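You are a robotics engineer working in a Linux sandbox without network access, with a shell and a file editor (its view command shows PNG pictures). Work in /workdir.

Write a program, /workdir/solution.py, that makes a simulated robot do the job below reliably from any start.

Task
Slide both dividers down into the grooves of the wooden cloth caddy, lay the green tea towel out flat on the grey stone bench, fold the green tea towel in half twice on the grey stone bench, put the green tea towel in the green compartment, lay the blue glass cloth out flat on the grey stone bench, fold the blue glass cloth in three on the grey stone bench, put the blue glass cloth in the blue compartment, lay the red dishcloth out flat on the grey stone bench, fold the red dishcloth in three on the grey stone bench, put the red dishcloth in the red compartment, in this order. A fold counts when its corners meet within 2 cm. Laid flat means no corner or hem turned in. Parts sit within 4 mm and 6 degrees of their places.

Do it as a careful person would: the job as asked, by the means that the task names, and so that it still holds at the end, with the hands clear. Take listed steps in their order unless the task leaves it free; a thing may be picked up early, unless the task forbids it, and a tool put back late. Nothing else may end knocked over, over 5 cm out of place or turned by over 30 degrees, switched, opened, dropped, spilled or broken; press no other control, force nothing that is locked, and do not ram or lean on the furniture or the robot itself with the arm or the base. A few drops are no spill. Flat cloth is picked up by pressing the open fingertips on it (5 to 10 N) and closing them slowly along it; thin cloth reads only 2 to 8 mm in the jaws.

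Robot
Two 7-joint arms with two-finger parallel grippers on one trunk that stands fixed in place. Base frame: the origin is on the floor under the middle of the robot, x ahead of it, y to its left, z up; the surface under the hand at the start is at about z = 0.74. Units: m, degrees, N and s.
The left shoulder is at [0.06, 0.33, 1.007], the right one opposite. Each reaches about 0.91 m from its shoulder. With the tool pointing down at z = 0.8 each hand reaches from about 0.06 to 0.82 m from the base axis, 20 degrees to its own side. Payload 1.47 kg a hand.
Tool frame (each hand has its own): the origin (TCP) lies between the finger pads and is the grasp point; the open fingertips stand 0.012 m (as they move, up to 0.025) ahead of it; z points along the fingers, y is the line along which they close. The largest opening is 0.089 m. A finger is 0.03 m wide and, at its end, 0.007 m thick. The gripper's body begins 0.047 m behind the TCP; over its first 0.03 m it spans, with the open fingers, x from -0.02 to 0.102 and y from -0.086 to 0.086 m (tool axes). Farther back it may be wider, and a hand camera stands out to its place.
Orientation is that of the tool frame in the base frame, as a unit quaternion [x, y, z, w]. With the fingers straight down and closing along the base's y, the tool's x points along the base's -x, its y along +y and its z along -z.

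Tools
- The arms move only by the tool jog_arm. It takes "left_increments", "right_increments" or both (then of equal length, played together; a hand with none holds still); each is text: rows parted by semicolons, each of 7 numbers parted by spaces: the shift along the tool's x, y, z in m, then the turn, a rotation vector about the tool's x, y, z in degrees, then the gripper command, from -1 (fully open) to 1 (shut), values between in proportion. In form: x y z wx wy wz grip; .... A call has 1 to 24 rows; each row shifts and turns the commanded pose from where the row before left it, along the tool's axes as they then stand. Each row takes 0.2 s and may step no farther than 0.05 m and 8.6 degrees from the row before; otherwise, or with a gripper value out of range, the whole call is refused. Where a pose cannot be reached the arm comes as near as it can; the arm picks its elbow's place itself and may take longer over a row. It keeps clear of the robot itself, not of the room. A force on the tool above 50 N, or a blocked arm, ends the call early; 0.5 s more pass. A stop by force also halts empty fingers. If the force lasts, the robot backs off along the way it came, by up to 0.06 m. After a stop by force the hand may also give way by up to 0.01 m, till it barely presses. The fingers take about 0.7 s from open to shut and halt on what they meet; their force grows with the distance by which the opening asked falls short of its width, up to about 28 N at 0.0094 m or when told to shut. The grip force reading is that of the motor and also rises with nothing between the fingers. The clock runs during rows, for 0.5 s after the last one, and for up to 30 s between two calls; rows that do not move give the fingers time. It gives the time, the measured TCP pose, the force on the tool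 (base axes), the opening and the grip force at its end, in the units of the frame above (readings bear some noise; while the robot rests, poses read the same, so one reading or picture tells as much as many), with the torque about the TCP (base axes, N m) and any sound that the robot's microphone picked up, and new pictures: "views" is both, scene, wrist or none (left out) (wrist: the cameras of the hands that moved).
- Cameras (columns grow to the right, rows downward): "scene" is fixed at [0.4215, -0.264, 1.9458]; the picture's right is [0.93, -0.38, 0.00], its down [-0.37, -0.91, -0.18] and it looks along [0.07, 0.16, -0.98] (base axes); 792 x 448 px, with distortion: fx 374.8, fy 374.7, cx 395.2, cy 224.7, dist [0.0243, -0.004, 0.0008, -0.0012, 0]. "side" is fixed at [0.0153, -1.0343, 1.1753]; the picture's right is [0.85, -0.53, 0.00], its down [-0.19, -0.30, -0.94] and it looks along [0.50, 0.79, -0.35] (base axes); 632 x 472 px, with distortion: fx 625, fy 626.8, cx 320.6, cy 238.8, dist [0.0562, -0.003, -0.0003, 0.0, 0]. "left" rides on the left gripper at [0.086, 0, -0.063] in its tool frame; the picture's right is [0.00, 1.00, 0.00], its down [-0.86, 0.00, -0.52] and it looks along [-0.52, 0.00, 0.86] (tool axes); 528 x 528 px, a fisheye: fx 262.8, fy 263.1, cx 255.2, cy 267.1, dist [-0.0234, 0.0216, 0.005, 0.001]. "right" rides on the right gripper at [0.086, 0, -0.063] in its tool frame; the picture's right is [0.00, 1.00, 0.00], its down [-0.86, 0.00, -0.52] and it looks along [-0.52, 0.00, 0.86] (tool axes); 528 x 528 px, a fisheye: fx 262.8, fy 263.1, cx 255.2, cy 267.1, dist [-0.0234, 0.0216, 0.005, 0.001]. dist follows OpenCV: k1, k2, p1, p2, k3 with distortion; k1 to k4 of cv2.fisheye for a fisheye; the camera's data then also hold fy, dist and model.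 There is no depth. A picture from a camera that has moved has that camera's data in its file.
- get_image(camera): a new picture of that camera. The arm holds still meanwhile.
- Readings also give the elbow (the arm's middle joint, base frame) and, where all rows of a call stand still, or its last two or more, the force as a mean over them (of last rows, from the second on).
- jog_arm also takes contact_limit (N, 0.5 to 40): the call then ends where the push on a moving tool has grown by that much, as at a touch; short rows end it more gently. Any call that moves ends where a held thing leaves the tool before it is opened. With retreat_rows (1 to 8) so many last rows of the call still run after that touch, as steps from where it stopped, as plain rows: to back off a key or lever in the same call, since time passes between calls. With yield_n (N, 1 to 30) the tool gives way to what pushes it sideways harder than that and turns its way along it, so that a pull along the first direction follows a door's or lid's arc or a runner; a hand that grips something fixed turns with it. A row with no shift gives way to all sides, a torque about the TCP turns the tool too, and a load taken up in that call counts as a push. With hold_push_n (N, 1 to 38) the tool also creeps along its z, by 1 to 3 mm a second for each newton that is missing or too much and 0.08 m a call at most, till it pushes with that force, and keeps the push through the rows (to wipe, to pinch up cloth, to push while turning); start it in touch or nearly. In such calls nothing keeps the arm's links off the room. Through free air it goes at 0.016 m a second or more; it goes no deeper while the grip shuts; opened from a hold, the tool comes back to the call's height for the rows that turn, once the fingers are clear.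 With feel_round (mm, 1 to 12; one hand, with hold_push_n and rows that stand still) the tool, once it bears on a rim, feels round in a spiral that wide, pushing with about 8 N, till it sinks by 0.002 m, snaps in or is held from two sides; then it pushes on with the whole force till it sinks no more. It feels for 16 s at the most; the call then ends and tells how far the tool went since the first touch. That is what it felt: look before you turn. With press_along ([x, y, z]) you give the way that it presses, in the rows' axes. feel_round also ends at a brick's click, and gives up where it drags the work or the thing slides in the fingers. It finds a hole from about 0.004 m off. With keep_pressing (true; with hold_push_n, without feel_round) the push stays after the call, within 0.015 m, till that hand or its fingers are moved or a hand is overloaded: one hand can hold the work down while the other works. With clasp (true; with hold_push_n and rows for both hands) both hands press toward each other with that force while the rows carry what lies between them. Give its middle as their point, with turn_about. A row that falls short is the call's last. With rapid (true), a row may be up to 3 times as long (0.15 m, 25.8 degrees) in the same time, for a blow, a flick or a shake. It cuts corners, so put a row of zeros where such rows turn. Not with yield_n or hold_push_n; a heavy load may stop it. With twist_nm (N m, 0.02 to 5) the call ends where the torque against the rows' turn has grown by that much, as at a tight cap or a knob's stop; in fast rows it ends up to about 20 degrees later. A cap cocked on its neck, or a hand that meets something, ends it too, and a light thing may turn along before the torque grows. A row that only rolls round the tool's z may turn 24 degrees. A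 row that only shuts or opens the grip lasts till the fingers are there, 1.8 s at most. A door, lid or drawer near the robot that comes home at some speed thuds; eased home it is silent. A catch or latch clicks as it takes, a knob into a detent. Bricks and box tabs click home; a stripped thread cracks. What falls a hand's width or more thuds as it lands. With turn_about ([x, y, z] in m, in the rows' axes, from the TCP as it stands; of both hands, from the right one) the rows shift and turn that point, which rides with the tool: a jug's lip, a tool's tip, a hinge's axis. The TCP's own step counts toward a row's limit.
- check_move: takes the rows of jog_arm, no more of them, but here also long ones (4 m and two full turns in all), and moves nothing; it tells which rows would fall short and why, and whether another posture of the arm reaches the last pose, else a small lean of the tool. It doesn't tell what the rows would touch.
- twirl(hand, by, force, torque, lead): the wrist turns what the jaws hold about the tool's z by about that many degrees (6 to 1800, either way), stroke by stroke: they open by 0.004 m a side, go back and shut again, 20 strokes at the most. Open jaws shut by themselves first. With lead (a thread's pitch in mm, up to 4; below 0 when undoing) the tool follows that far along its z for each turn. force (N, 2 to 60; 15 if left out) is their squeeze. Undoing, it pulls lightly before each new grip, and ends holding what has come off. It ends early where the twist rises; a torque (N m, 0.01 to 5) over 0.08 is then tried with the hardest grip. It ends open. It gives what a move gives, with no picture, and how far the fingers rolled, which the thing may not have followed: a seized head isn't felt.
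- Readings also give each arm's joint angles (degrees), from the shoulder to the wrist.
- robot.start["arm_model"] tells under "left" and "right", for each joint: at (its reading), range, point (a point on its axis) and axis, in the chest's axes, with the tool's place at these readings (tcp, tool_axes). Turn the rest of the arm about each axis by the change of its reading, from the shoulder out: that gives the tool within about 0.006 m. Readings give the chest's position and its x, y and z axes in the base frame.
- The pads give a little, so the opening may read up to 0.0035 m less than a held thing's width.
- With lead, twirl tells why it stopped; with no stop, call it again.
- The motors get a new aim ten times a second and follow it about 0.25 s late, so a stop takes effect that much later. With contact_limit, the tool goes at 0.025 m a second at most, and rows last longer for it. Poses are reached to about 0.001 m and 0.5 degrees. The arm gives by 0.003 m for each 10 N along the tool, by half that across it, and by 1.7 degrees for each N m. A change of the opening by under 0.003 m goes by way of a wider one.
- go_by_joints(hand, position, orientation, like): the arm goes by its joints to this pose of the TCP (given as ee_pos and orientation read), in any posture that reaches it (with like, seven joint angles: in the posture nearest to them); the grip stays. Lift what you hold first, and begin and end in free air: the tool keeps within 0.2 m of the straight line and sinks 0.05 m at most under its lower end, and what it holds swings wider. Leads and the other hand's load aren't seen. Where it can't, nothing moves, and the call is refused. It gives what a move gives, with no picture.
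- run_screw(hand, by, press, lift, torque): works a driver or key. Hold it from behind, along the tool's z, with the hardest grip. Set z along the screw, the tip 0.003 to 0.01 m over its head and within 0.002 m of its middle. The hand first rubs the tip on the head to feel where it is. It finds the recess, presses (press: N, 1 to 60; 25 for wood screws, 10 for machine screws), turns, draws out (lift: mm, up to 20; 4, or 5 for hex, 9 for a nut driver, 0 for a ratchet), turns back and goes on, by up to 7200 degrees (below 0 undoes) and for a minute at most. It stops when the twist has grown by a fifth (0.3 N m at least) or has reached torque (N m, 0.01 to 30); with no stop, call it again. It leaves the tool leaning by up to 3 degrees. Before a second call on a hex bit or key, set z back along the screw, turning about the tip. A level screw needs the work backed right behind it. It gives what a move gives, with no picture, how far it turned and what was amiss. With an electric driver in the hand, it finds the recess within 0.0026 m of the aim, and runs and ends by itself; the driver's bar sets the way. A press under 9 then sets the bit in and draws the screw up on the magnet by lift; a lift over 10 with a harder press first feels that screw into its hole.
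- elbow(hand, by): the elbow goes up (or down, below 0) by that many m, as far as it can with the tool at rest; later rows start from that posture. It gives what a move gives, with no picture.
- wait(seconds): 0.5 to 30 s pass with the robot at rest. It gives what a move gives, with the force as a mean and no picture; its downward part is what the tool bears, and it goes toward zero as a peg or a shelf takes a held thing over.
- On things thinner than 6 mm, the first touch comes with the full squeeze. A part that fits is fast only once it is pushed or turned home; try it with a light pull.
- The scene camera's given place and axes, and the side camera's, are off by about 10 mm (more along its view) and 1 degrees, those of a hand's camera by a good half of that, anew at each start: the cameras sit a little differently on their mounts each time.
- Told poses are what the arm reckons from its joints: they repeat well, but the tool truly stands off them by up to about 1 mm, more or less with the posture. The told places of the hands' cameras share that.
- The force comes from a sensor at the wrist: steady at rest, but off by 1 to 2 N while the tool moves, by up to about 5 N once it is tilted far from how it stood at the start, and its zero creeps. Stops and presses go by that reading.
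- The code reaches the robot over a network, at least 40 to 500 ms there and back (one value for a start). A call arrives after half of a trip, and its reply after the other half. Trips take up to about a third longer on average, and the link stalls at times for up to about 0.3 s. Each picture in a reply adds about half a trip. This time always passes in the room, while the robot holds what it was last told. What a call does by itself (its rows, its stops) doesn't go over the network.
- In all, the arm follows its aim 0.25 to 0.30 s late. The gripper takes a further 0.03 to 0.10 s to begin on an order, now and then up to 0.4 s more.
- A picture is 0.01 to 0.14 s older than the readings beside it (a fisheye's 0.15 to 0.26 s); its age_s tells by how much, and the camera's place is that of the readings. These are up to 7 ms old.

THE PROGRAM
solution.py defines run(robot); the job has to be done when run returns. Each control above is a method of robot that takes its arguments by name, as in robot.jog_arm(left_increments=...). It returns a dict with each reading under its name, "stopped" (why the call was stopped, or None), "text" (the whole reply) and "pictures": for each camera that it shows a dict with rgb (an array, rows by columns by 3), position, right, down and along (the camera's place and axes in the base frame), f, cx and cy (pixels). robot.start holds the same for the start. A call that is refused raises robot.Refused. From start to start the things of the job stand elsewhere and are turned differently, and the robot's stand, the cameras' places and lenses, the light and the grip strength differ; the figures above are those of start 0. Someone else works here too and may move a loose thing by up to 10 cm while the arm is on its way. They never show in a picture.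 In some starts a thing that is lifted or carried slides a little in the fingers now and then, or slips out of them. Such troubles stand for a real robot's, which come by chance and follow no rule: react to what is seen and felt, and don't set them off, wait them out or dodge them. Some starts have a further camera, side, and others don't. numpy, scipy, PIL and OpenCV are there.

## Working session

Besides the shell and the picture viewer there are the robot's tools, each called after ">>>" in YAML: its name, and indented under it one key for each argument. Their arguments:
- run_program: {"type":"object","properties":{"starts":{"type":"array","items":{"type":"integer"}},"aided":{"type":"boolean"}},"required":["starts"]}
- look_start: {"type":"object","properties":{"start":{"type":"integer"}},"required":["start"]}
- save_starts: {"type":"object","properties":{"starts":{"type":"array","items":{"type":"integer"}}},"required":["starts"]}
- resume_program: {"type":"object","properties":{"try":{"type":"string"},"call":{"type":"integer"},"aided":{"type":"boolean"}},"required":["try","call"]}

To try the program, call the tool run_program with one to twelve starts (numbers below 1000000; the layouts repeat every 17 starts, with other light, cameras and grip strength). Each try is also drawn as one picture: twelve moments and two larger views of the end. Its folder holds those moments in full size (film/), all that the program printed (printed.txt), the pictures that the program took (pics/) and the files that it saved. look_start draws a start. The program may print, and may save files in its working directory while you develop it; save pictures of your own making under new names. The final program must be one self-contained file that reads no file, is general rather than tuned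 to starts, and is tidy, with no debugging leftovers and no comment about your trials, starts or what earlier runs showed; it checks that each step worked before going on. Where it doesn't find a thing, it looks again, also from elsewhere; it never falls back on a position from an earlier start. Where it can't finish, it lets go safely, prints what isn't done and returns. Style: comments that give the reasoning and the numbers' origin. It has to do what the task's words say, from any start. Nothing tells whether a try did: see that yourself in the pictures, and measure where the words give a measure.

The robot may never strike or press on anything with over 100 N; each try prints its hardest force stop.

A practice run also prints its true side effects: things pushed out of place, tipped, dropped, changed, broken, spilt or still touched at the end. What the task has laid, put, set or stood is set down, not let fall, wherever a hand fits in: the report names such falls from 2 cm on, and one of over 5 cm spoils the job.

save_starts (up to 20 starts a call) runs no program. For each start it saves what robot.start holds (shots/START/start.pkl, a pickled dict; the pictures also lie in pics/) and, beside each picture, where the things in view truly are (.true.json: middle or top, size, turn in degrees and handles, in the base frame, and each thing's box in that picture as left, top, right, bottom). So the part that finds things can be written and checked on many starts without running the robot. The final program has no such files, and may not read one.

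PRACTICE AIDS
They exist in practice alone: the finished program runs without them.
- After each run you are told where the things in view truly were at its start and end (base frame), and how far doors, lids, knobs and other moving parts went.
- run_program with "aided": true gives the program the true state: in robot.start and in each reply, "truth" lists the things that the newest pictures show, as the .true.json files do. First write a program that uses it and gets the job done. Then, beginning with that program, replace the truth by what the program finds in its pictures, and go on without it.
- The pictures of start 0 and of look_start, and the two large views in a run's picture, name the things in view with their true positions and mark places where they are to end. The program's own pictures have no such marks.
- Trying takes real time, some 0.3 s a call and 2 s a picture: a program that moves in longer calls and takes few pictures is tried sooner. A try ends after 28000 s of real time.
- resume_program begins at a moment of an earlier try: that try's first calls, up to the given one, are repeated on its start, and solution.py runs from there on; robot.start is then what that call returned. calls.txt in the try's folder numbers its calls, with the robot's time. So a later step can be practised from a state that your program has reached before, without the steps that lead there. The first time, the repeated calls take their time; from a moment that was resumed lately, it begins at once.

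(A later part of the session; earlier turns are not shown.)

```bash
cd /workdir/dev; cat src/d_outline.py src/g_hands.py
```

```text
# ---------------------------------------------------------------- seeing cloth

CLOTH_SIZE = {"green": (0.384, 0.27), "blue": (0.239, 0.239), "red": (0.238, 0.238)}  # without white hems


class Tip:
    """A convex corner of a silhouette. outward is the bearing of its bisector, out of the cloth, and
    trust the chance that it is one of the cloth's own corners and not the end of a crease.
    clean is near 1 where it also lies open: square, and with the weave along both edges."""

    def __init__(self, xy, outward, trust=1.0, clean=1.0):
        self.xy, self.outward, self.trust, self.clean = np.array(xy, float), outward, trust, clean


class Outline:
    """A cloth's silhouette on the bench."""

    def __init__(self, view, colour, rough, shown):
        self.view, self.colour = view, colour
        self.grid = grid = Grid(rough.min(axis=0) - 0.03, rough.max(axis=0) + 0.03, BENCH_Z + 0.003, 0.001)
        self.rgb = view.sample(grid.points)
        self.dye = tint(cv2.GaussianBlur(self.rgb, (0, 0), 1.0), colour) * shown(grid)
        dyed = (self.dye > 0.4 * np.median(self.dye[self.dye > 0.14])).astype(np.uint8)
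        # Closing bridges the white lines of the pattern.
        closed = cv2.morphologyEx(cv2.medianBlur(dyed, 3), cv2.MORPH_CLOSE, grid.disc(0.009))
        border = max(cv2.findContours(closed, cv2.RETR_EXTERNAL, cv2.CHAIN_APPROX_NONE)[0], key=cv2.contourArea)
        self.mask = cv2.drawContours(np.zeros_like(closed), [border], 0, 1, -1)
        self.area = float(self.mask.sum()) * grid.cell ** 2
        self.inside = grid.xy[::4, ::4][self.mask[::4, ::4] > 0]
        self.centre = self.inside.mean(axis=0)
        self.whole = bool(view.sees(grid.points)[cv2.dilate(self.mask, grid.disc(0.008)) > 0].all())
        rim = ndimage.gaussian_filter1d(grid.low + border[:, 0, ::-1] * grid.cell, 1.5, axis=0, mode="wrap")
        if cv2.contourArea(rim.astype(np.float32), oriented=True) < 0:
            rim = rim[::-1]
        way = np.r_[0, np.cumsum(np.linalg.norm(np.diff(rim, axis=0), axis=1))]
        self.rim = np.column_stack([np.interp(np.arange(0, way[-1], 0.001), way, c) for c in rim.T])  # anticlockwise, 1 mm apart
        self.slope = (np.gradient(self.dye, axis=0) + 1j * np.gradient(self.dye, axis=1)) * cv2.erode(self.mask, grid.disc(0.003))
        self.tips = self.find_tips()

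    def nearest(self, xy):
        return self.rim[np.linalg.norm(self.rim - xy, axis=1).argmin()]

    def box(self):
        """The frame, along its length and pointing away from the robot, and the size of the least box around it."""
        middle, size, yaw = cv2.minAreaRect((self.rim * 1000).astype(np.float32))
        return Frame(*np.array(middle) / 1000, wrap(yaw + 90 * (size[1] > size[0]), 180)), np.sort(size)[::-1] / 1000

    def along_weave(self, xy, direction):
        """Near 1 where the pattern at xy runs along or square to direction, as it does at a hem."""
        slope = self.slope[np.linalg.norm(self.grid.xy - xy, axis=-1) < 0.022] / complex(*direction)
        strength = np.abs(slope) ** 2
        return float((strength * np.cos(4 * np.angle(slope))).sum() / (strength.sum() + 0.03))

    def find_tips(self):
        rim = self.rim
        before, after = rim - np.roll(rim, 20, axis=0), np.roll(rim, -20, axis=0) - rim
        bend = np.degrees(np.arctan2(before[:, 0] * after[:, 1] - before[:, 1] * after[:, 0], (before * after).sum(axis=1)))
        tips = []
        for i in np.flatnonzero((bend == ndimage.maximum_filter1d(bend, 31, mode="wrap")) & (bend > 35)):
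            edges = [fit_line(rim[(i + sign * np.arange(4, 28)) % len(rim)]) for sign in (-1, 1)]
            apex = crossing(*edges)
            if norm(apex - rim[i]) > 0.008:
                apex = rim[i]
            (_, a), (_, b) = edges
            angle = np.degrees(np.arccos(np.clip(a @ b, -1, 1)))
            # A crease through a hem makes an angle above 90 degrees, with one edge askew to the weave,
            # and it lies nearer to the middle than the corner that it hides.
            weave = [self.along_weave(p + 0.008 * d, d) for p, d in edges]
            odds = (90 - angle) / 20 + 1.6 * sum(weave) + 3.5 * (norm(apex - self.centre) / np.sqrt(self.area) - 0.9)
            clean = np.exp(-((angle - 90) / 20) ** 2) * np.clip(min(weave) / 0.7, 0, 1)
            tips.append(Tip(apex, bearing(-a - b), 1 / (1 + np.exp(-odds)), clean))
        return tips


class Quad:
    """The four straight sides that fit an outline best. Its corners go anticlockwise from the near right one."""

    def __init__(self, outline):
        rim = outline.rim
        corners = cv2.boxPoints(cv2.minAreaRect((rim * 1000).astype(np.float32))) / 1000
        corners = np.array(sorted(corners, key=lambda c: bearing(c - outline.centre)), float)
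        for _ in range(2):
            ends = [np.linalg.norm(rim - c, axis=1).argmin() for c in corners]
            runs = [np.roll(rim, -a, axis=0)[:max((b - a) % len(rim), 10)] for a, b in zip(ends, np.roll(ends, -1))]
            runs = [run[len(run) // 10:-len(run) // 10] for run in runs]
            lines = [fit_line(run) for run in runs]
            corners = np.array([crossing(lines[i - 1], lines[i]) for i in range(4)])
        self.corners = corners
        self.sides = np.roll(corners, -1, axis=0) - corners
        self.lengths = np.linalg.norm(self.sides, axis=1)


class Spread:
    """What an outline lacks of the whole cloth lying out."""

    def __init__(self, outline):
        rim = outline.rim
        self.corners = self.full_corners(outline)
        self.fill = outline.area / np.prod(CLOTH_SIZE[outline.colour])
        ends = [np.linalg.norm(rim - c, axis=1).argmin() for c in self.corners]
        self.shown = rim[ends]
        self.missing = np.linalg.norm(self.corners - self.shown, axis=1)
        self.hems = np.roll(self.corners, -1, axis=0) - self.corners
        # A limp cloth lies a little askew, so each corner is judged by its own two hems.
        points = np.array([crossing(*(fit_line(rim[(end + sign * np.arange(16, 56)) % len(rim)]) for sign in (-1, 1))) for end in ends])
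        self.blunt = np.array([norm(p - outline.nearest(p)) for p in points])
        self.short = np.linalg.norm(self.hems, axis=1) - np.linalg.norm(np.roll(points, -1, axis=0) - points, axis=1)
        self.opened = self.fill > 0.72 and self.missing.max() < 0.1
        # The narrowest flap that stays turned in is 15 mm wide, and as a dog's ear 10 mm deep.
        self.flat = self.fill > 0.93 and self.blunt.max() < 0.0065 and self.short.max() < 0.012

    @staticmethod
    def full_corners(outline):
        """The rectangle of the cloth's size that covers the outline and runs along as much of the rim as it can."""
        half, best = np.array(CLOTH_SIZE[outline.colour]) / 2, (-np.inf, None)
        for yaw in np.arange(0, 180, 0.5):
            frame = Frame(0, 0, yaw)
            rim = frame.to_own(outline.rim[::3])
            low, high = np.percentile(rim, [4, 96], axis=0)
            for flush in ((0, 0), (0, 1), (1, 0), (1, 1)):
                middle = np.where(flush, high - half, low + half)
                beyond = (np.abs(rim - middle) - half).max(axis=1)
                score = np.exp(-(beyond / 0.004) ** 2).sum() - np.maximum(beyond - 0.004, 0).sum() / 0.005
                if score > best[0]:
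                    best = (score, frame.to_base(middle + half * CORNERS))
        return best[1]


def find_cloth(view, colour, work, anywhere=False):
    """The outline of a cloth on the bench (anywhere: on the caddy too), or None where too little of it shows."""
    def shown(grid):
        middle, width = COMPARTMENTS[colour]
        uv = work.caddy.to_own(grid.xy)
        clear = (np.abs(uv - [0, middle]) > [CADDY_HALF[0], width / 2 + 0.01] if anywhere else np.abs(uv) > CADDY_HALF).any(axis=-1)
        if work.tray and colour == "red":
            clear &= (np.abs(work.tray.to_own(grid.xy)) > TRAY_HALF + 0.015).any(axis=-1)
        return view.sees(grid.points) & clear & (grid.xy[..., 0] > work.front)

    grid = Grid((work.front, -1.25), (work.back + 0.03, work.left_wall + 0.03), BENCH_Z, 0.004)
    near = np.linalg.norm(grid.xy - view.position[:2], axis=-1) < 1.3 * (view.position[2] - BENCH_Z)
    dyed = ((tint(view.sample(grid.points), colour) > 0.16) & shown(grid) & near).astype(np.uint8)
    blobs = cv2.morphologyEx(cv2.medianBlur(dyed, 3), cv2.MORPH_CLOSE, grid.disc(0.016))
    count, labels, stats, _ = cv2.connectedComponentsWithStats(blobs)
    if count < 2 or stats[1:, cv2.CC_STAT_AREA].max() * grid.cell ** 2 < 0.003:
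        return None
    return Outline(view, colour, grid.xy[labels == 1 + stats[1:, cv2.CC_STAT_AREA].argmax()], shown)
# ---------------------------------------------------------------- handling cloth

PITCHES = (0, -10, 10, -20, 20, -30, -40)  # the other way the camera would soon reach the bench
FIRM_GAP = 0.0017  # less in the jaws is a shred of hem, which will slip out
OVERHANG = 0.022  # so much cloth juts out over an edge and droops only 5 mm
BITE = 0.018  # and so much of that comes between the pads
TIP_EDGE = 0.011  # half the width of a fingertip


class Hold:
    """Where to pinch: the spot, the bearing of the ridge that the jaws raise, and their opening.
    way is a shift along the bench for which the hand must have room too."""

    def __init__(self, xy, ridge, gap=0.04, leeway=22, floor=BENCH_Z, way=None):
        self.xy, self.ridge, self.gap, self.leeway, self.floor = np.array(xy, float), ridge, gap, leeway, floor
        self.stations = [np.zeros(3)] if way is None else [np.zeros(3), at(way, 0)]


def corner_hold(tip, leeway=22):
    """A ridge along the bisector can be smoothed out again, whereas one across it leaves a dog's ear."""
    return Hold(tip.xy - 0.024 * heading(tip.outward), tip.outward, leeway=leeway)


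def either_hand(hold):
    return [{hand: hold} for hand in HANDS]


def resting(xy, yaw, pitch, gap, floor=BENCH_Z):
    """Both fingertips on the floor. Pitched, they touch with their edges on the wrist's side."""
    return tip_pose(at(xy, floor + TIP_EDGE * abs(np.sin(np.radians(pitch)))), yaw, pitch * heading(yaw), gap)


def aloft(xy, height, yaw, lean=(0.0, 0.0)):
    """Shut fingertips at this height over the bench."""
    return tip_pose(at(xy, BENCH_Z + height), yaw, lean)


class Hands(Workplace):
    """The moves with which cloth is looked at, picked up and put down."""

    def __init__(self, robot):
        super().__init__(robot)
        self.gathered = {}  # how much cloth each hand's last pinch drew together

    def lane_right(self):
        """The lane is the free bench that both hands reach: from this y, beside the caddy, to the wall."""
        return float(self.caddy.to_base(CADDY_HALF * CORNERS)[:, 1].max())

    def lane_middle(self, width):
        """The best y for the middle of something this wide: as near to the robot's middle as there is room."""
        least, most = self.lane_right() + 0.05 + width / 2, self.left_wall - 0.07 - width / 2
        return max(least, 0.03) if least < most else (least + most) / 2

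    def travel(self, goals, *then):
        """Bring empty hands to their goals by the first way that has room."""
        now = {h: self.pose(h) for h in goals}

        def raised(poses, apart):
            out = {}
            for h, pose in poses.items():
                p = [min(pose.p[0], self.back - 0.13), min(pose.p[1] + SIDE[h] * apart, self.left_wall - 0.13), max(pose.p[2], 0.9)]
                out[h] = self.within_reach(h, pose.but(p=p, lean=(0, 0)))
            return out

        ways = [[], [raised(goals, 0.06)], [raised(now, 0.06), raised(goals, 0.06)], [raised(now, 0.2), raised(goals, 0.2)],
                [raised(now, 0.35), raised(goals, 0.35)]]
        for way in ways[:-1]:
            try:
                return self.move(*self.eased(self.track([*way, goals], 0.22))[1:-1], goals, *then)
            except NoRoom:
                pass
        return self.move(*ways[-1], goals, *then)

    def straighten(self):
        for hand in HANDS:
            pose = self.pose(hand)
            if norm(self.body(hand, pose)[0][-1] - self.read[hand + "_elbow"]) > 0.035 or abs(self.read[hand + "_joint angles"][2]) > 25:
                self.swing(hand, pose)

    def aside(self, hand, xy):
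        """Where a hand waits while the other one works at xy."""
        if hand == "right":
            return Pose([0.42, min(xy[1] - 0.42, -0.25), 0.98], 170, gap=0.04)
        if xy[1] < self.left_wall - 0.42:
            return Pose([0.49, self.left_wall - 0.13, 1.03], 265, gap=0.04)
        return Pose([0.41, self.left_wall - 0.13, 1.3], 255, gap=0.04)

    def look_down(self, xy, height=0.31):
        """A view of the bench around xy from the left hand, with the right one drawn aside."""
        xy = np.clip(xy, [0.48, -0.2], [self.back - 0.14, self.left_wall - 0.1])
        self.travel({"left": self.viewpoint("left", xy, height, 270), "right": self.aside("right", xy)})
        self.straighten()
        return self.look("left")

    def lane_views(self):
        return [self.look_down([self.front + 0.28, y], 0.38) for y in (self.lane_right() + 0.15, self.left_wall - 0.16)]

    def look_right(self, xy, height=0.3):
        """A view of the bench around xy from the right hand, beyond the lane."""
        self.travel({"left": self.aside("left", [0, min(xy[1], -0.1)])})
        self.rise("right", 0.92)
        self.swing("right", self.viewpoint("right", xy, height, self.middle_yaw("right", xy) - 30))
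        return self.look("right")

    def pinch_poses(self, hand, hold):
        """(cost, pose) of the ways in which a hand can take a hold, best first. The hand may only
        pitch about the closing line, since both fingertips have to bear on the bench."""
        options = []
        for twist in (t for t in (0, 22, -22, 45, -45, 68, -68, 90) if abs(t) <= hold.leeway):
            for yaw in self.yaws(hand, hold.xy, hold.ridge + twist, slack=17):
                for pitch in PITCHES:
                    pose = resting(hold.xy + TIP_EDGE * np.sign(pitch) * heading(yaw), yaw, pitch, hold.gap, hold.floor)
                    if all(self.can_land(hand, pose.shifted(by), hold.floor > BENCH_Z) for by in hold.stations):
                        cost = (twist / 40) ** 2 + abs(pitch) / 12 + (abs(yaw - self.middle_yaw(hand, hold.xy)) / 170) ** 3
                        options.append((cost, pose))
        return sorted(options, key=lambda option: option[0])

    def fits(self, hand, pose, in_caddy=False):
        """Whether a hand on the bench keeps off the walls and the caddy."""
        centres, radii = self.body(hand, pose)
        room = np.r_[self.from_caddy(centres[:2]) + in_caddy, self.room_around(centres[2:])]
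        return min((room - radii).min(), self.elbow_room(hand, centres)) > 0.004

    def can_land(self, hand, pose, in_caddy=False):
        above = pose.shifted(UP * 0.06)
        return self.reaches(hand, above) and self.fits(hand, pose, in_caddy) and self.fits(hand, above, in_caddy)

    def pair_plan(self, holds, extra_cost=lambda hand, pose: 0.0):
        """(cost, poses) of the cheapest way to take {hand: Hold} with room between the hands, or None."""
        options = {h: sorted(((c + extra_cost(h, p), p) for c, p in self.pinch_poses(h, holds[h])), key=lambda x: x[0])[:20] for h in HANDS}
        pairs = sorted(((a + b, {"left": p, "right": q}) for a, p in options["left"] for b, q in options["right"]), key=lambda x: x[0])
        return next(((cost, poses) for cost, poses in pairs[:120]
                     if all(self.clearance({h: p.shifted(UP * z) for h, p in poses.items()}) > 0.004 for z in (0, 0.06))), None)

    def touch_down(self, poses, newtons, rows=4):
        if any(self.holds(h) for h in poses):
            self.set_gap({h: p.gap for h, p in poses.items()})
        self.travel(*({h: p.shifted(UP * z) for h, p in poses.items()} for z in (0.06, 0.025, 0.012, 0.006)))
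        self.press({h: [p.gap] * rows for h, p in poses.items()}, newtons)

    def close_on(self, hands, newtons, still=None):
        """Close the fingers slowly along the cloth that they bear on."""
        gaps = {h: self.asked_gap[h] for h in hands}
        steps = int(min(gaps.values()) / 0.0036)  # steps under 3 mm would go by way of a wider opening
        # Rubbing on the bench can halt the fingers, and they then squeeze only 9.4 mm farther.
        # So the order to shut comes when they are all but there, and again if they still end slack.
        self.press({h: [*np.linspace(gap, 0.004, steps)[1:], 0] for h, gap in gaps.items()}, newtons, still)
        first = {h: (self.gap(h), self.read[h + "_finger_force"]) for h in hands}  #DEV
        slack = [h for h in hands if self.holds(h) and self.read[h + "_finger_force"] < 15]
        if slack:
            self.press({h: [self.gap(h) + 0.002, 0] for h in slack}, 3)
        DEV.log("PINCH", newtons, " ".join(f"{h[0]} {gaps[h]*1000:.0f} p{norm(self.pose(h).lean):.0f} {first[h][0]*1000:.1f}/{first[h][1]:.0f} ={self.gap(h)*1000:.1f}" for h in hands))  #DEV
        self.gathered.update(gaps)

    def pinch(self, poses, still=None):
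        """Press the open fingertips on the cloth and close them, wider each time that they miss."""
        for least in (FIRM_GAP, FIRM_GAP, EMPTY_GAP):
            self.touch_down(poses, 8)
            self.close_on(poses, 8, still)
            poses = {h: p.opened(p.gap + 0.008) for h, p in poses.items() if self.gap(h) < least}
            if not poses:
                return
        raise Trouble("the fingers did not catch the cloth")

    def press(self, gaps, newtons, still=None):
        """Bear on the bench while the fingers go through these openings. With still ({hand: plan direction})
        a hand moves along, so that the cloth stays where it is on that side of it."""
        rows = {}
        for hand in gaps:
            pose = self.pose(hand)
            side = at(still[hand] if still else (0, 0), 0)
            drift = -0.5 * abs(pose.axes[:, 1] @ unit(side)) * pose.axes.T @ side
            rows[hand] = [(drift * change, np.zeros(3), gap) for gap, change in zip(gaps[hand], np.diff([pose.gap, *gaps[hand]]))]
            rows[hand][-1] = (np.zeros(3), *rows[hand][-1][1:])  # a row without a shift waits for the fingers
        self.play(rows, hold_push_n=newtons)

    def slide_plans(self, hand, hold, way):
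        """(cost, poses) of the ways in which a hand can go along with a hold. way: the cloth's frames."""
        spots = [frame.to_base(way[0].to_own(hold.xy)) for frame in way]
        yaws = [y for t in range(-60, 91, 30) if abs(t) <= hold.leeway for y in self.yaws(hand, hold.xy, hold.ridge + t, slack=15)]
        plans = []
        for yaw, wanted in itertools.product(yaws, (0, -20, 20)):
            roll = max(abs(yaw + frame.yaw - self.middle_yaw(hand, xy)) for frame, xy in zip(way, spots))
            poses = []
            for frame, xy in zip(way, spots) if roll < 160 else ():
                options = (resting(xy, yaw + frame.yaw, pitch, hold.gap) for pitch in sorted(PITCHES, key=lambda p: abs(p - wanted)))
                poses.append(next((p for p in options if self.can_land(hand, p)), None))
                if poses[-1] is None:
                    break
            if poses and poses[-1]:
                plans.append((max(norm(p.lean) for p in poses) / 12 + (roll / 170) ** 3 + abs(wrap(yaw - hold.ridge, 180)) / 200, poses))
        return plans

    def slide(self, choices, middle, goal, turn=0.0, stay=False):
        """Push a cloth about on the bench, so that it turns while its middle goes to goal. choices: the
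        {hand: Hold} to pick from. Cloth grips cloth better than stone, so all of it follows, folds and all."""
        count = int(max(norm(goal - middle) / 0.04, abs(turn) / 12)) + 2
        way = [Frame(*(middle + part * (goal - middle)), part * turn) for part in np.linspace(0, 1, count)]
        plans = [(sum(cost for cost, _ in picked), [dict(zip(holds, poses)) for poses in zip(*(poses for _, poses in picked))])
                 for holds in choices for picked in itertools.product(*(self.slide_plans(h, holds[h], way) for h in holds))]
        track = next((track for _, track in sorted(plans, key=lambda plan: plan[0])
                      if len(track[0]) == 1 or all(self.clearance(poses) > 0.008 for poses in track[::-1])), None)
        if track is None:
            DEV.log("NO SLIDE", middle, goal, turn, [{h[0]: (x[h].xy, len(self.slide_plans(h, x[h], way))) for h in x} for x in choices])  #DEV
            raise NoRoom("the hands cannot slide it there")
        for idle in set(HANDS) - set(track[0]):
            self.travel({idle: self.aside(idle, max((poses[OTHER[idle]].p for poses in track), key=lambda p: SIDE[idle] * p[1]))})
        self.touch_down(track[0], 5)
        sunk = {h: self.pose(h).p - pose.p for h, pose in track[0].items()}
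        self.move(*({h: p.shifted(sunk[h]) for h, p in poses.items()} for poses in track[1:]), speed=0.12, hold_push_n=5)
        if not stay:
            self.back_off(sunk)

    def overhang(self, y, colour):
        """How far the cloth juts out, by its dye and its white lines against the shade under the bench."""
        grid = Grid((self.front - 0.06, y - 0.02), (self.front + 0.03, y + 0.02), BENCH_Z + 0.001, 0.001)
        rgb = self.look("right").sample(grid.points)
        level = np.median(rgb[-25:].max(axis=-1))
        cloth = (tint(rgb, colour) > 0.14) & (rgb.max(axis=-1) > 0.5 * level) | (rgb.max(axis=-1) > 0.8 * level)
        DEV.img("end", np.hstack([rgb, 255 * cloth[..., None].repeat(3, -1)]).repeat(3, 0).repeat(3, 1))  #DEV
        bare = ndimage.uniform_filter1d(cloth.mean(axis=1), 5) < 0.35
        return self.front - grid.xy[bare, 0, 0].max(initial=0)

    def scoop(self, y, colour):
        """The left hand bears on a packet and feeds its end out over the bench's front edge, and the right one
        grips all the layers there.

        The lower finger passes under it as flat as the robot's own base plate allows. Cloth buckles rather
        than slide up the pad, so the finger then rises and levels out about the spot on which the end rests.
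        """
        def under(ahead, up, tilt, depth=0.021, gap=0.062):
            along, upper = (np.array([np.cos(a), 0, np.sin(a)]) for a in np.radians([tilt - 90, tilt]))
            return tip_pose([self.front - OVERHANG + ahead, y, BENCH_Z + up] + depth * along + gap / 2 * upper, 270, (tilt, 0), gap)

        self.travel({"right": under(0, 0, 32, -0.06)})
        self.swing("right", under(0, 0, 32, -0.06))
        seen = self.overhang(y, colour)
        if abs(seen - OVERHANG) > 0.03:
            raise Trouble("the end of the cloth is not at the edge")
        for _ in range(2):
            pin = self.pose("left")
            self.go("left", *[pin.shifted([seen - OVERHANG, 0, 0])] * 2, speed=0.03, hold_push_n=5)
            DEV.log("SCOOP overhang", mm(seen), mm(pin.p[0] - self.pose("left").p[0]))  #DEV
            if seen > 0.005:
                break
            seen = self.overhang(y, colour)  # against the stone, the end did not show
        DEV.snap("right", "scoop0"); DEV.track(DEV.folder)  #DEV
        self.go("right", *(under(-0.007, -0.005, 32, depth) for depth in (0, 0.013, 0.021)), speed=0.12)
        self.go("right", under(-0.002, -0.004, 32), under(-0.002, 0.005, 38, gap=0.052), under(-0.001, 0.014, 46, gap=0.042),
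                *(under(0.003, 0.022, 51, gap=gap) for gap in np.linspace(0.032, 0.004, 7)), speed=0.05)
        self.set_gap({"right": 0.0})
        DEV.snap("right", "scoop3"); DEV.log("SCOOP", round(self.gap("right") * 1000, 1), self.read["right_finger_force"], self.force("right")); DEV.track(DEV.folder)  #DEV

    def slip_out(self, forward):
        """Let go of an end: the upper finger lifts off, then the lower one slips out from under it."""
        pose = self.pose("right")
        upper = pose.axes[:, 1] * -np.sign(pose.axes[:2, 1] @ forward)
        wide = [pose.opened(gap).shifted(upper * (gap - 0.004) / 2) for gap in (0.008, 0.016, 0.024, 0.032, 0.032)]
        out = at(0.012 * forward, 0) - 0.035 * pose.axes[:, 2]
        self.go("right", *wide, wide[-1].shifted(out), wide[-1].shifted(out + UP * 0.05), speed=0.08)

    def check_hold(self, hands):
        if not all(self.holds(h) for h in hands):
            raise Trouble("it has slipped out of the fingers")

    def let_go(self, hands, gap=0.04):
        self.set_gap({h: gap for h in hands})
        self.back_off(hands)

    def smooth_off(self, hands, still=None, beyond=0.016):
        """Undo a pinch: the cloth keeps its creases unless the fingers rub them out as they open."""
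        self.press({h: [0] * 4 + [*np.linspace(0, self.gathered[h] + beyond, 9)] for h in hands}, 4, still)
        self.back_off(hands)

    def back_off(self, hands):
        self.carry({h: self.pose(h).shifted(UP * 0.07) for h in hands}, speed=0.15)

    def trail(self, poses_at, length, start, end):
        """Lay down what hangs by this length over start, drawing it to end.

        The way down is flattest where the foot lands, so that the foot is dragged out and not run over.
        """
        along = unit(end - start)
        way = [(start + 0.02 * along, length), (start + 0.11 * along, length - 0.045), (end - 0.04 * along, 0.02), (end, 0.004)]
        self.carry(*(poses_at(xy, height) for xy, height in way), speed=0.18)

    def put_down(self):
        """After a mishap: set down whatever is in the fingers, well inside the bench's edges."""
        for hand in HANDS:
            if self.asked_gap[hand] == 0 and not self.holds(hand):
                self.set_gap({hand: 0.04})
        now = {h: self.pose(h) for h in HANDS if self.holds(h)}
        if not now:
            return
        tips = np.array([pose.tip for pose in now.values()])
        if tips[:, 2].max() > BENCH_Z + 0.02:
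            inward = np.maximum([self.front + 0.16, self.lane_right() + 0.06] - tips[:, :2].min(axis=0), 0)
            self.carry({h: p.shifted(at(inward, 0)) for h, p in now.items()},
                       {h: aloft(p.tip[:2] + inward, 0.01, p.yaw) for h, p in now.items()}, speed=0.15)
        self.smooth_off(now)
```

```bash
cd /workdir/dev; cat src/h_cloth.py
```

```text
# ---------------------------------------------------------------- laying a cloth flat

class Lost(Trouble):
    """The cloth is not in the lane."""


class Cloth:
    def __init__(self, work, colour, parking_y):
        self.work, self.colour = work, colour
        self.long, self.short = CLOTH_SIZE[colour]
        self.diagonal = float(np.hypot(self.long, self.short))
        self.place = None  # where it is in the lane
        self.parking_y = parking_y
        self.held = []  # where the hands last let go of it

    def shows_in_lane(self, view):
        outline = find_cloth(view, self.colour, self.work)
        if outline is None or outline.centre[1] < self.work.lane_right() - 0.03:
            return None
        self.place = (outline.rim.min(axis=0) + outline.rim.max(axis=0)) / 2
        return outline

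    def see(self):
        w = self.work
        for height in (0.31, 0.33, 0.36, 0.4):
            outline = self.shows_in_lane(w.look_down(self.place, height))
            if outline and (outline.whole or height == 0.4):
                return outline
            if not outline and not any(self.shows_in_lane(view) for view in w.lane_views()):
                break
        raise Lost("the cloth was not found")

    def work_place(self, width):
        """Where the middle of something this wide is best put for both hands to work on it."""
        return np.array([max(self.work.front + 0.26, 0.51), self.work.lane_middle(width)])

    def was_held(self, xy):
        return any(norm(xy - spot) < 0.06 for spot in self.held)

    def lay_flat(self):
        """Hanging and trailing opens the heap, but the cloth remembers its creases, and small flaps
        stay turned in. Those on top are swept out; those beneath come on top when it is turned over."""
        best, stalls, turned_over = 0.0, 0, False
        for _ in range(24):
            try:
                outline = self.see()
                spread = Spread(outline)
                DEV.state(self, outline, spread)  #DEV
                if spread.opened:
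                    outline, spread = self.sweep_out(outline, spread)
                if spread.flat:
                    return outline
                stalls, best = (0, spread.fill) if spread.fill > best + 0.03 else (stalls + 1, best)
                turned_over = not turned_over and (stalls == 3 or stalls > 0 and spread.opened and spread.missing.max() < 0.065)
                if stalls > 4 or not self.lay_by_two(outline, turned_over):
                    self.lay_by_one(outline.tips)
                    best = 0.0
            except Lost:
                raise
            except Trouble as trouble:
                DEV.log("TROUBLE", trouble)  #DEV
                self.work.put_down()
                best = min(best, 0.3)
        raise Trouble("it would not lie flat")

    def sweep_out(self, outline, spread):
        """Sweep toward the corners of the hems that are too short, for as long as that helps."""
        def merit():
            return spread.fill - np.maximum(spread.short, 0).sum() - spread.blunt.sum()

        best, in_vain = merit(), []
        for _ in range(10):
            options = []
            for i in range(4):
                for j, direction in (((i + 1) % 4, unit(spread.hems[i])), (i, -unit(spread.hems[i]))):
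                    lack = (spread.corners[j] - spread.shown[j]) @ direction
                    need = max(spread.short[i], 1.5 * spread.blunt[j])
                    alike = [norm(xy - spread.shown[j]) < 0.1 for xy, way in in_vain if way @ direction > 0.7]
                    if need > 0.009 and not any(alike):
                        rank = need * (1 + self.was_held(spread.shown[j])) + 0.5 * lack + 2 * spread.blunt[j]
                        options.append((rank / (1 + 2 * len(alike)), j, 2 * i + 1 - j, direction, min(max(need, lack), 0.09)))
            if spread.flat or not spread.opened or not options or len(in_vain) == 3:
                break
            _, j, other, direction, depth = max(options, key=lambda option: option[0])
            in_vain.append((spread.shown[j], direction))
            if self.sweep(outline, spread.shown[j], spread.shown[other % 4], direction, depth):
                outline = self.see()
                spread = Spread(outline)
                DEV.state(self, outline, spread)  #DEV
            if merit() > best + 0.012:
                best, in_vain = merit(), []
        return outline, spread

    def sweep(self, outline, corner, far_corner, direction, depth):
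        """One hand holds the far end of a hem down, while the other grazes along it and off its corner.
        That unrolls a flap and drives out ridges. Across the weave the cloth would only be pulled askew."""
        w = self.work
        inward = across(direction) * np.sign(across(direction) @ (outline.centre - corner))
        start = outline.nearest(corner - (depth + 0.03) * direction - 0.03 * inward) + 0.018 * inward
        way = ((corner - start) @ direction + depth + 0.006) * direction
        end = np.clip(start + way, [0.29, w.lane_right() + 0.035], [w.back - 0.055, w.left_wall - 0.065])
        shift = end - start - way
        if norm(shift) > 0.012:
            spot = outline.centre + 0.06 * unit(shift)
            w.slide(either_hand(Hold(spot, bearing(shift), 0.08, 90)), spot, spot + shift)
            start, far_corner, self.place = start + shift, far_corner + shift, self.place + shift
        anchor = far_corner + 0.04 * direction + 0.025 * inward
        for spot in (anchor, (2 * anchor + start) / 3 + 0.04 * inward, anchor + 0.1 * inward):
            holds = Hold(start, bearing(direction) + 90, 0.012, 45, way=end - start), Hold(spot, bearing(direction), 0.025, 90)
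            plans = [(*plan, hand) for hand in HANDS for plan in [w.pair_plan(dict(zip((hand, OTHER[hand]), holds)))] if plan]
            if plans:
                break
        else:
            DEV.log("SWEEP none", start, end)  #DEV
            return False
        _, poses, hand = min(plans, key=lambda plan: plan[0])
        w.touch_down(poses, 5, rows=8)
        grazing = w.pose(hand).shifted(UP * DEV.pick("lift", (0.0017, 0.0026)))
        w.go(hand, grazing)
        first = w.force(hand)  #DEV
        stop = w.go(hand, grazing.shifted(at(end - start, 0)), contact_limit=8)
        DEV.log("SWEEP", hand[0], mm(depth), DEV.picks, "pitch", round(poses[hand].lean @ direction), "F", first[2], "anchor", w.force(OTHER[hand]), stop); DEV.picks = {}; DEV.arrow = (start, end)  #DEV
        w.back_off(HANDS)
        return True

    def take_tip(self, hand, tips):
        """Pinch the likeliest corner that this hand reaches; gives the corner's bearing less the hand's yaw."""
        w = self.work
        options = [(0.12 * cost - tip.trust, pose, tip) for tip in tips
                   if tip.xy[0] > w.front + 0.012 and corner_hold(tip).xy[0] > w.front + 0.025
                   for cost, pose in w.pinch_poses(hand, corner_hold(tip, 45))[:1]]
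        if not options:
            return None
        _, pose, tip = min(options, key=lambda option: option[0])
        DEV.log("ONE", hand, tip.xy, round(tip.trust, 2))  #DEV
        w.travel({OTHER[hand]: w.aside(OTHER[hand], tip.xy)})
        w.pinch({hand: pose})
        return tip.outward - pose.yaw

    def lay_by_one(self, tips):
        """Hung from any point and drawn across the lane, a cloth trails one of its own corners."""
        w = self.work
        offset = self.take_tip("left", tips)
        if offset is None:
            raise Trouble("no edge of the cloth is within reach")
        length, y = self.diagonal - 0.045, w.lane_middle(0.2)
        start = np.array([w.front + 0.09, y])
        end = np.array([w.back - 0.08, min(y + 0.7 * length, w.left_wall - 0.13)])
        end = start + unit(end - start) * min(norm(end - start), length + 0.12)
        here = w.pose("left")
        yaw = min(w.yaws("left", (start + end) / 2, bearing(end - start) - offset + 180, 360, -6), key=lambda y: abs(y - here.yaw))
        w.carry({"left": aloft(here.tip[:2] + 0.15 * (start - here.tip[:2]), 0.6 * length, here.yaw + 0.4 * (yaw - here.yaw))},
                {"left": aloft(start, length + 0.04, yaw)})
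        w.check_hold(["left"])
        self.place = (start + end) / 2
        w.trail(lambda xy, height: {"left": aloft(xy, height, yaw)}, length, start, end)
        self.held = []
        w.let_go(["left"])

    def lay_by_two(self, outline, turn_over):
        """Hang the cloth between both hands, draw it taut and lay it down. Tells whether two tips lent themselves to it."""
        w = self.work
        tips = [t for t in outline.tips if t.xy[0] > w.front + 0.008 and corner_hold(t).xy[0] > w.front + 0.022]
        pairs = []
        for left in tips:
            for right in tips:
                line = left.xy - right.xy
                if 0.11 < norm(line) < self.diagonal - 0.05 and abs(wrap(bearing(line) - 90)) < 115:
                    behind = np.mean((outline.inside - right.xy) @ across(unit(line)) < 0)
                    # Best are two open corners with a whole hem between them, and all the cloth on one
                    # side of it. What was held last time cannot have fallen open, so it is left to hang now.
                    hem = max(np.exp(-((norm(line) - side) / 0.025) ** 2) for side in (self.long, self.short))
                    merit = (sum(t.trust + 0.6 * t.clean - 0.2 * self.was_held(t.xy) for t in (left, right))
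                             + 0.5 * hem * min(left.clean, right.clean) + 0.5 * norm(line) / self.long
                             - 2 * min(behind, 1 - behind) + 0.1 * behind)
                    pairs.append((merit, {"left": left, "right": right}, 1.0 if behind > 0.5 else -1.0))
        plans = []
        for merit, pair, body in sorted(pairs, key=lambda p: -p[0])[:8]:
            turn = wrap(90 - bearing(pair["left"].xy - pair["right"].xy))
            # In the air each corner shall point as it will on the bench.
            turns = {h: turn + np.clip(wrap(bearing([-body, SIDE[h]]) - pair[h].outward - turn), -50, 50) for h in HANDS}
            plan = w.pair_plan({h: corner_hold(pair[h]) for h in HANDS}, lambda h, pose: max(
                abs(pose.yaw + turns[h] - w.middle_yaw(h, [0.45, w.lane_middle(self.long) + SIDE[h] * self.long / 2])) - 140, 0) / 12)
            if plan:
                plans.append((merit - 0.05 * plan[0], plan[1], turns, turn, body, pair))
        if not plans or max(p[0] for p in plans) < 0.9:
            return False
        merit, poses, turns, turn, body, pair = max(plans, key=lambda p: p[0])
        DEV.log("TWO", round(merit, 2), [(t.xy, round(t.trust, 2), round(t.clean, 2)) for t in pair.values()], "turn", round(turn), "body", body, "over", turn_over)  #DEV
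        self.held = [t.xy for t in pair.values()]
        w.pinch(poses, {h: -SIDE[h] * heading(90 - turn) for h in HANDS})
        held = np.array([w.pose(h).tip[:2] for h in HANDS])
        span = norm(held[0] - held[1]) - 0.004

        def both(centre, height, part=1.0):
            half = heading(90 - turn * (1 - part)) * span / 2
            return {h: aloft(centre + SIDE[h] * half, height, poses[h].yaw + part * turns[h]) for h in HANDS}

        def run(length):
            near = np.clip(w.back - 0.23 - length, w.front + 0.06, max(w.front + 0.06, 0.34))
            ends = np.array([[min(near + length + 0.16, w.back - 0.07), 0], [near, 0]]) + [0, w.lane_middle(self.long)]
            return ends if (body > 0) != turn_over else ends[::-1]

        # A corner leaves the jaws level, so the cloth hangs 45 mm less than it is long.
        length = self.short - 0.045
        origin, start = held.mean(axis=0), run(length)[0]
        w.carry(*(both(origin + part * (start - origin), (length + 0.045) * min(1, 0.25 + 1.2 * part), part)
                  for part in np.linspace(0.1, 1, 6)))
        w.check_hold(HANDS)
        span = max(self.long + 0.01, span + 0.02)
        w.carry(both(start, length + 0.045), contact_limit=3)
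        span = norm(w.pose("left").tip - w.pose("right").tip) - 0.008
        DEV.log("SPAN", round(span + 0.008, 3))  #DEV
        if span < self.long - 0.09 or min(t.trust for t in pair.values()) < 0.5:
            length = self.long - 0.03
        start, end = run(length)
        w.carry(both(start, length + 0.045))
        self.place = (start + 2 * end) / 3
        w.trail(both, length, start, end)
        self.held = [w.pose(h).tip[:2] for h in HANDS]
        w.let_go(HANDS) if turn_over else w.smooth_off(HANDS, {h: (0, -SIDE[h]) for h in HANDS})
        return True

    def park(self):
        """Clear the lane: put the cloth on the free bench beyond the tray, with one corner trailing."""
        for _ in range(4):
            tips = self.see().tips
            if self.take_tip("right", tips) is not None:
                return self.ferry(*(np.array([self.work.front + x, self.parking_y]) for x in (0.27, 0.12)), 150)
            self.lay_by_one(tips)
        raise Trouble("the right hand does not reach it")

    def fetch(self):
        """Bring the cloth into the lane from where it waits, or from wherever it has fallen."""
        w = self.work
        for spot in ([w.front + 0.2, self.parking_y], w.caddy.centre, *([w.front + 0.25, y] for y in (-0.6, -0.85, -1.05))):
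            outline = find_cloth(w.look_right(np.array(spot)), self.colour, w, anywhere=True)
            if outline and norm(outline.centre - spot) > 0.09:
                outline = find_cloth(w.look_right(outline.centre), self.colour, w, anywhere=True)
            if outline:
                tips = [t for t in outline.tips if w.free_floor(t.xy[None])[0] > 0.045 and w.from_caddy(at(t.xy, 0)[None])[0] > 0]
                if self.take_tip("right", tips) is None:
                    self.take_anywhere(outline.inside)
                break
        else:
            self.take_anywhere(w.caddy.to_base(self.in_compartment()))
        self.ferry(np.array([w.front + 0.38, w.lane_right() + 0.15]), np.array([w.front + 0.1, w.lane_right() + 0.31]), 200)
        self.held = []

    def take_anywhere(self, points):
        """Pinch a cloth that lies on or in something: at one of its points, with a free floor beneath."""
        w = self.work
        if len(points) < 50:
            raise Trouble("the cloth is nowhere on the bench")
        merit = np.minimum(w.free_floor(points), 0.045) - 0.1 * np.linalg.norm(points - points.mean(axis=0), axis=1)
        for spot in points[np.argsort(-merit)[:400:20]]:
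            floor = BENCH_Z if w.from_caddy(at(spot, 0)[None])[0] > 0 else CADDY_FLOOR
            for _, pose in w.pinch_poses("right", Hold(spot, w.caddy.yaw + 90, 0.04, 45, floor))[:1]:
                DEV.log("ONE anywhere", spot)  #DEV
                return w.pinch({"right": pose})
        raise Trouble("the cloth lies out of reach")

    def in_compartment(self):
        """The cloth's white lines over the floor of its own colour, as points in the caddy's axes."""
        w = self.work
        middle, width = COMPARTMENTS[self.colour]
        for _ in range(3):
            before = w.caddy
            view = w.look_right(before.to_base([0, middle]), 0.27)
            w.see_caddy(view.picture)
            if w.caddy.apart(before) < 0.02:
                break
        grid = Grid((-0.14, middle - width / 2 + 0.004), (0.14, middle + width / 2 - 0.004), 0, 0.002)
        rgb = view.sample(at(w.caddy.to_base(grid.xy), CADDY_FLOOR + 0.005))
        weakest = rgb.min(axis=-1)
        return grid.xy[(weakest > 1.6 * np.percentile(weakest, 40) + 8) & (woodiness(rgb) < 0.12)]

    def ferry(self, start, end, yaw):
        """Take the cloth that the right hand has pinched over the caddy, and trail it from start to end."""
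        w = self.work
        here, length = w.pose("right"), self.diagonal - 0.045
        # Straight up first, so that it drags no neighbour along.
        lifted = here.tip[:2] + 0.05 * unit(w.shoulder["right"][:2] - here.tip[:2])
        lifted[0] = max(lifted[0], w.front + 0.12)
        w.carry({"right": aloft(lifted, length + 0.02, (here.yaw + yaw) / 2)})
        w.check_hold(["right"])
        w.carry(*({"right": aloft(xy, length + 0.09, yaw)} for xy in (lifted + 0.1 * (start - lifted), start)))
        self.place = (start + end) / 2
        w.trail(lambda xy, height: {"right": aloft(xy, height, yaw)}, length, start, end)
        w.let_go(["right"])
        w.rise("right", 0.95)
```

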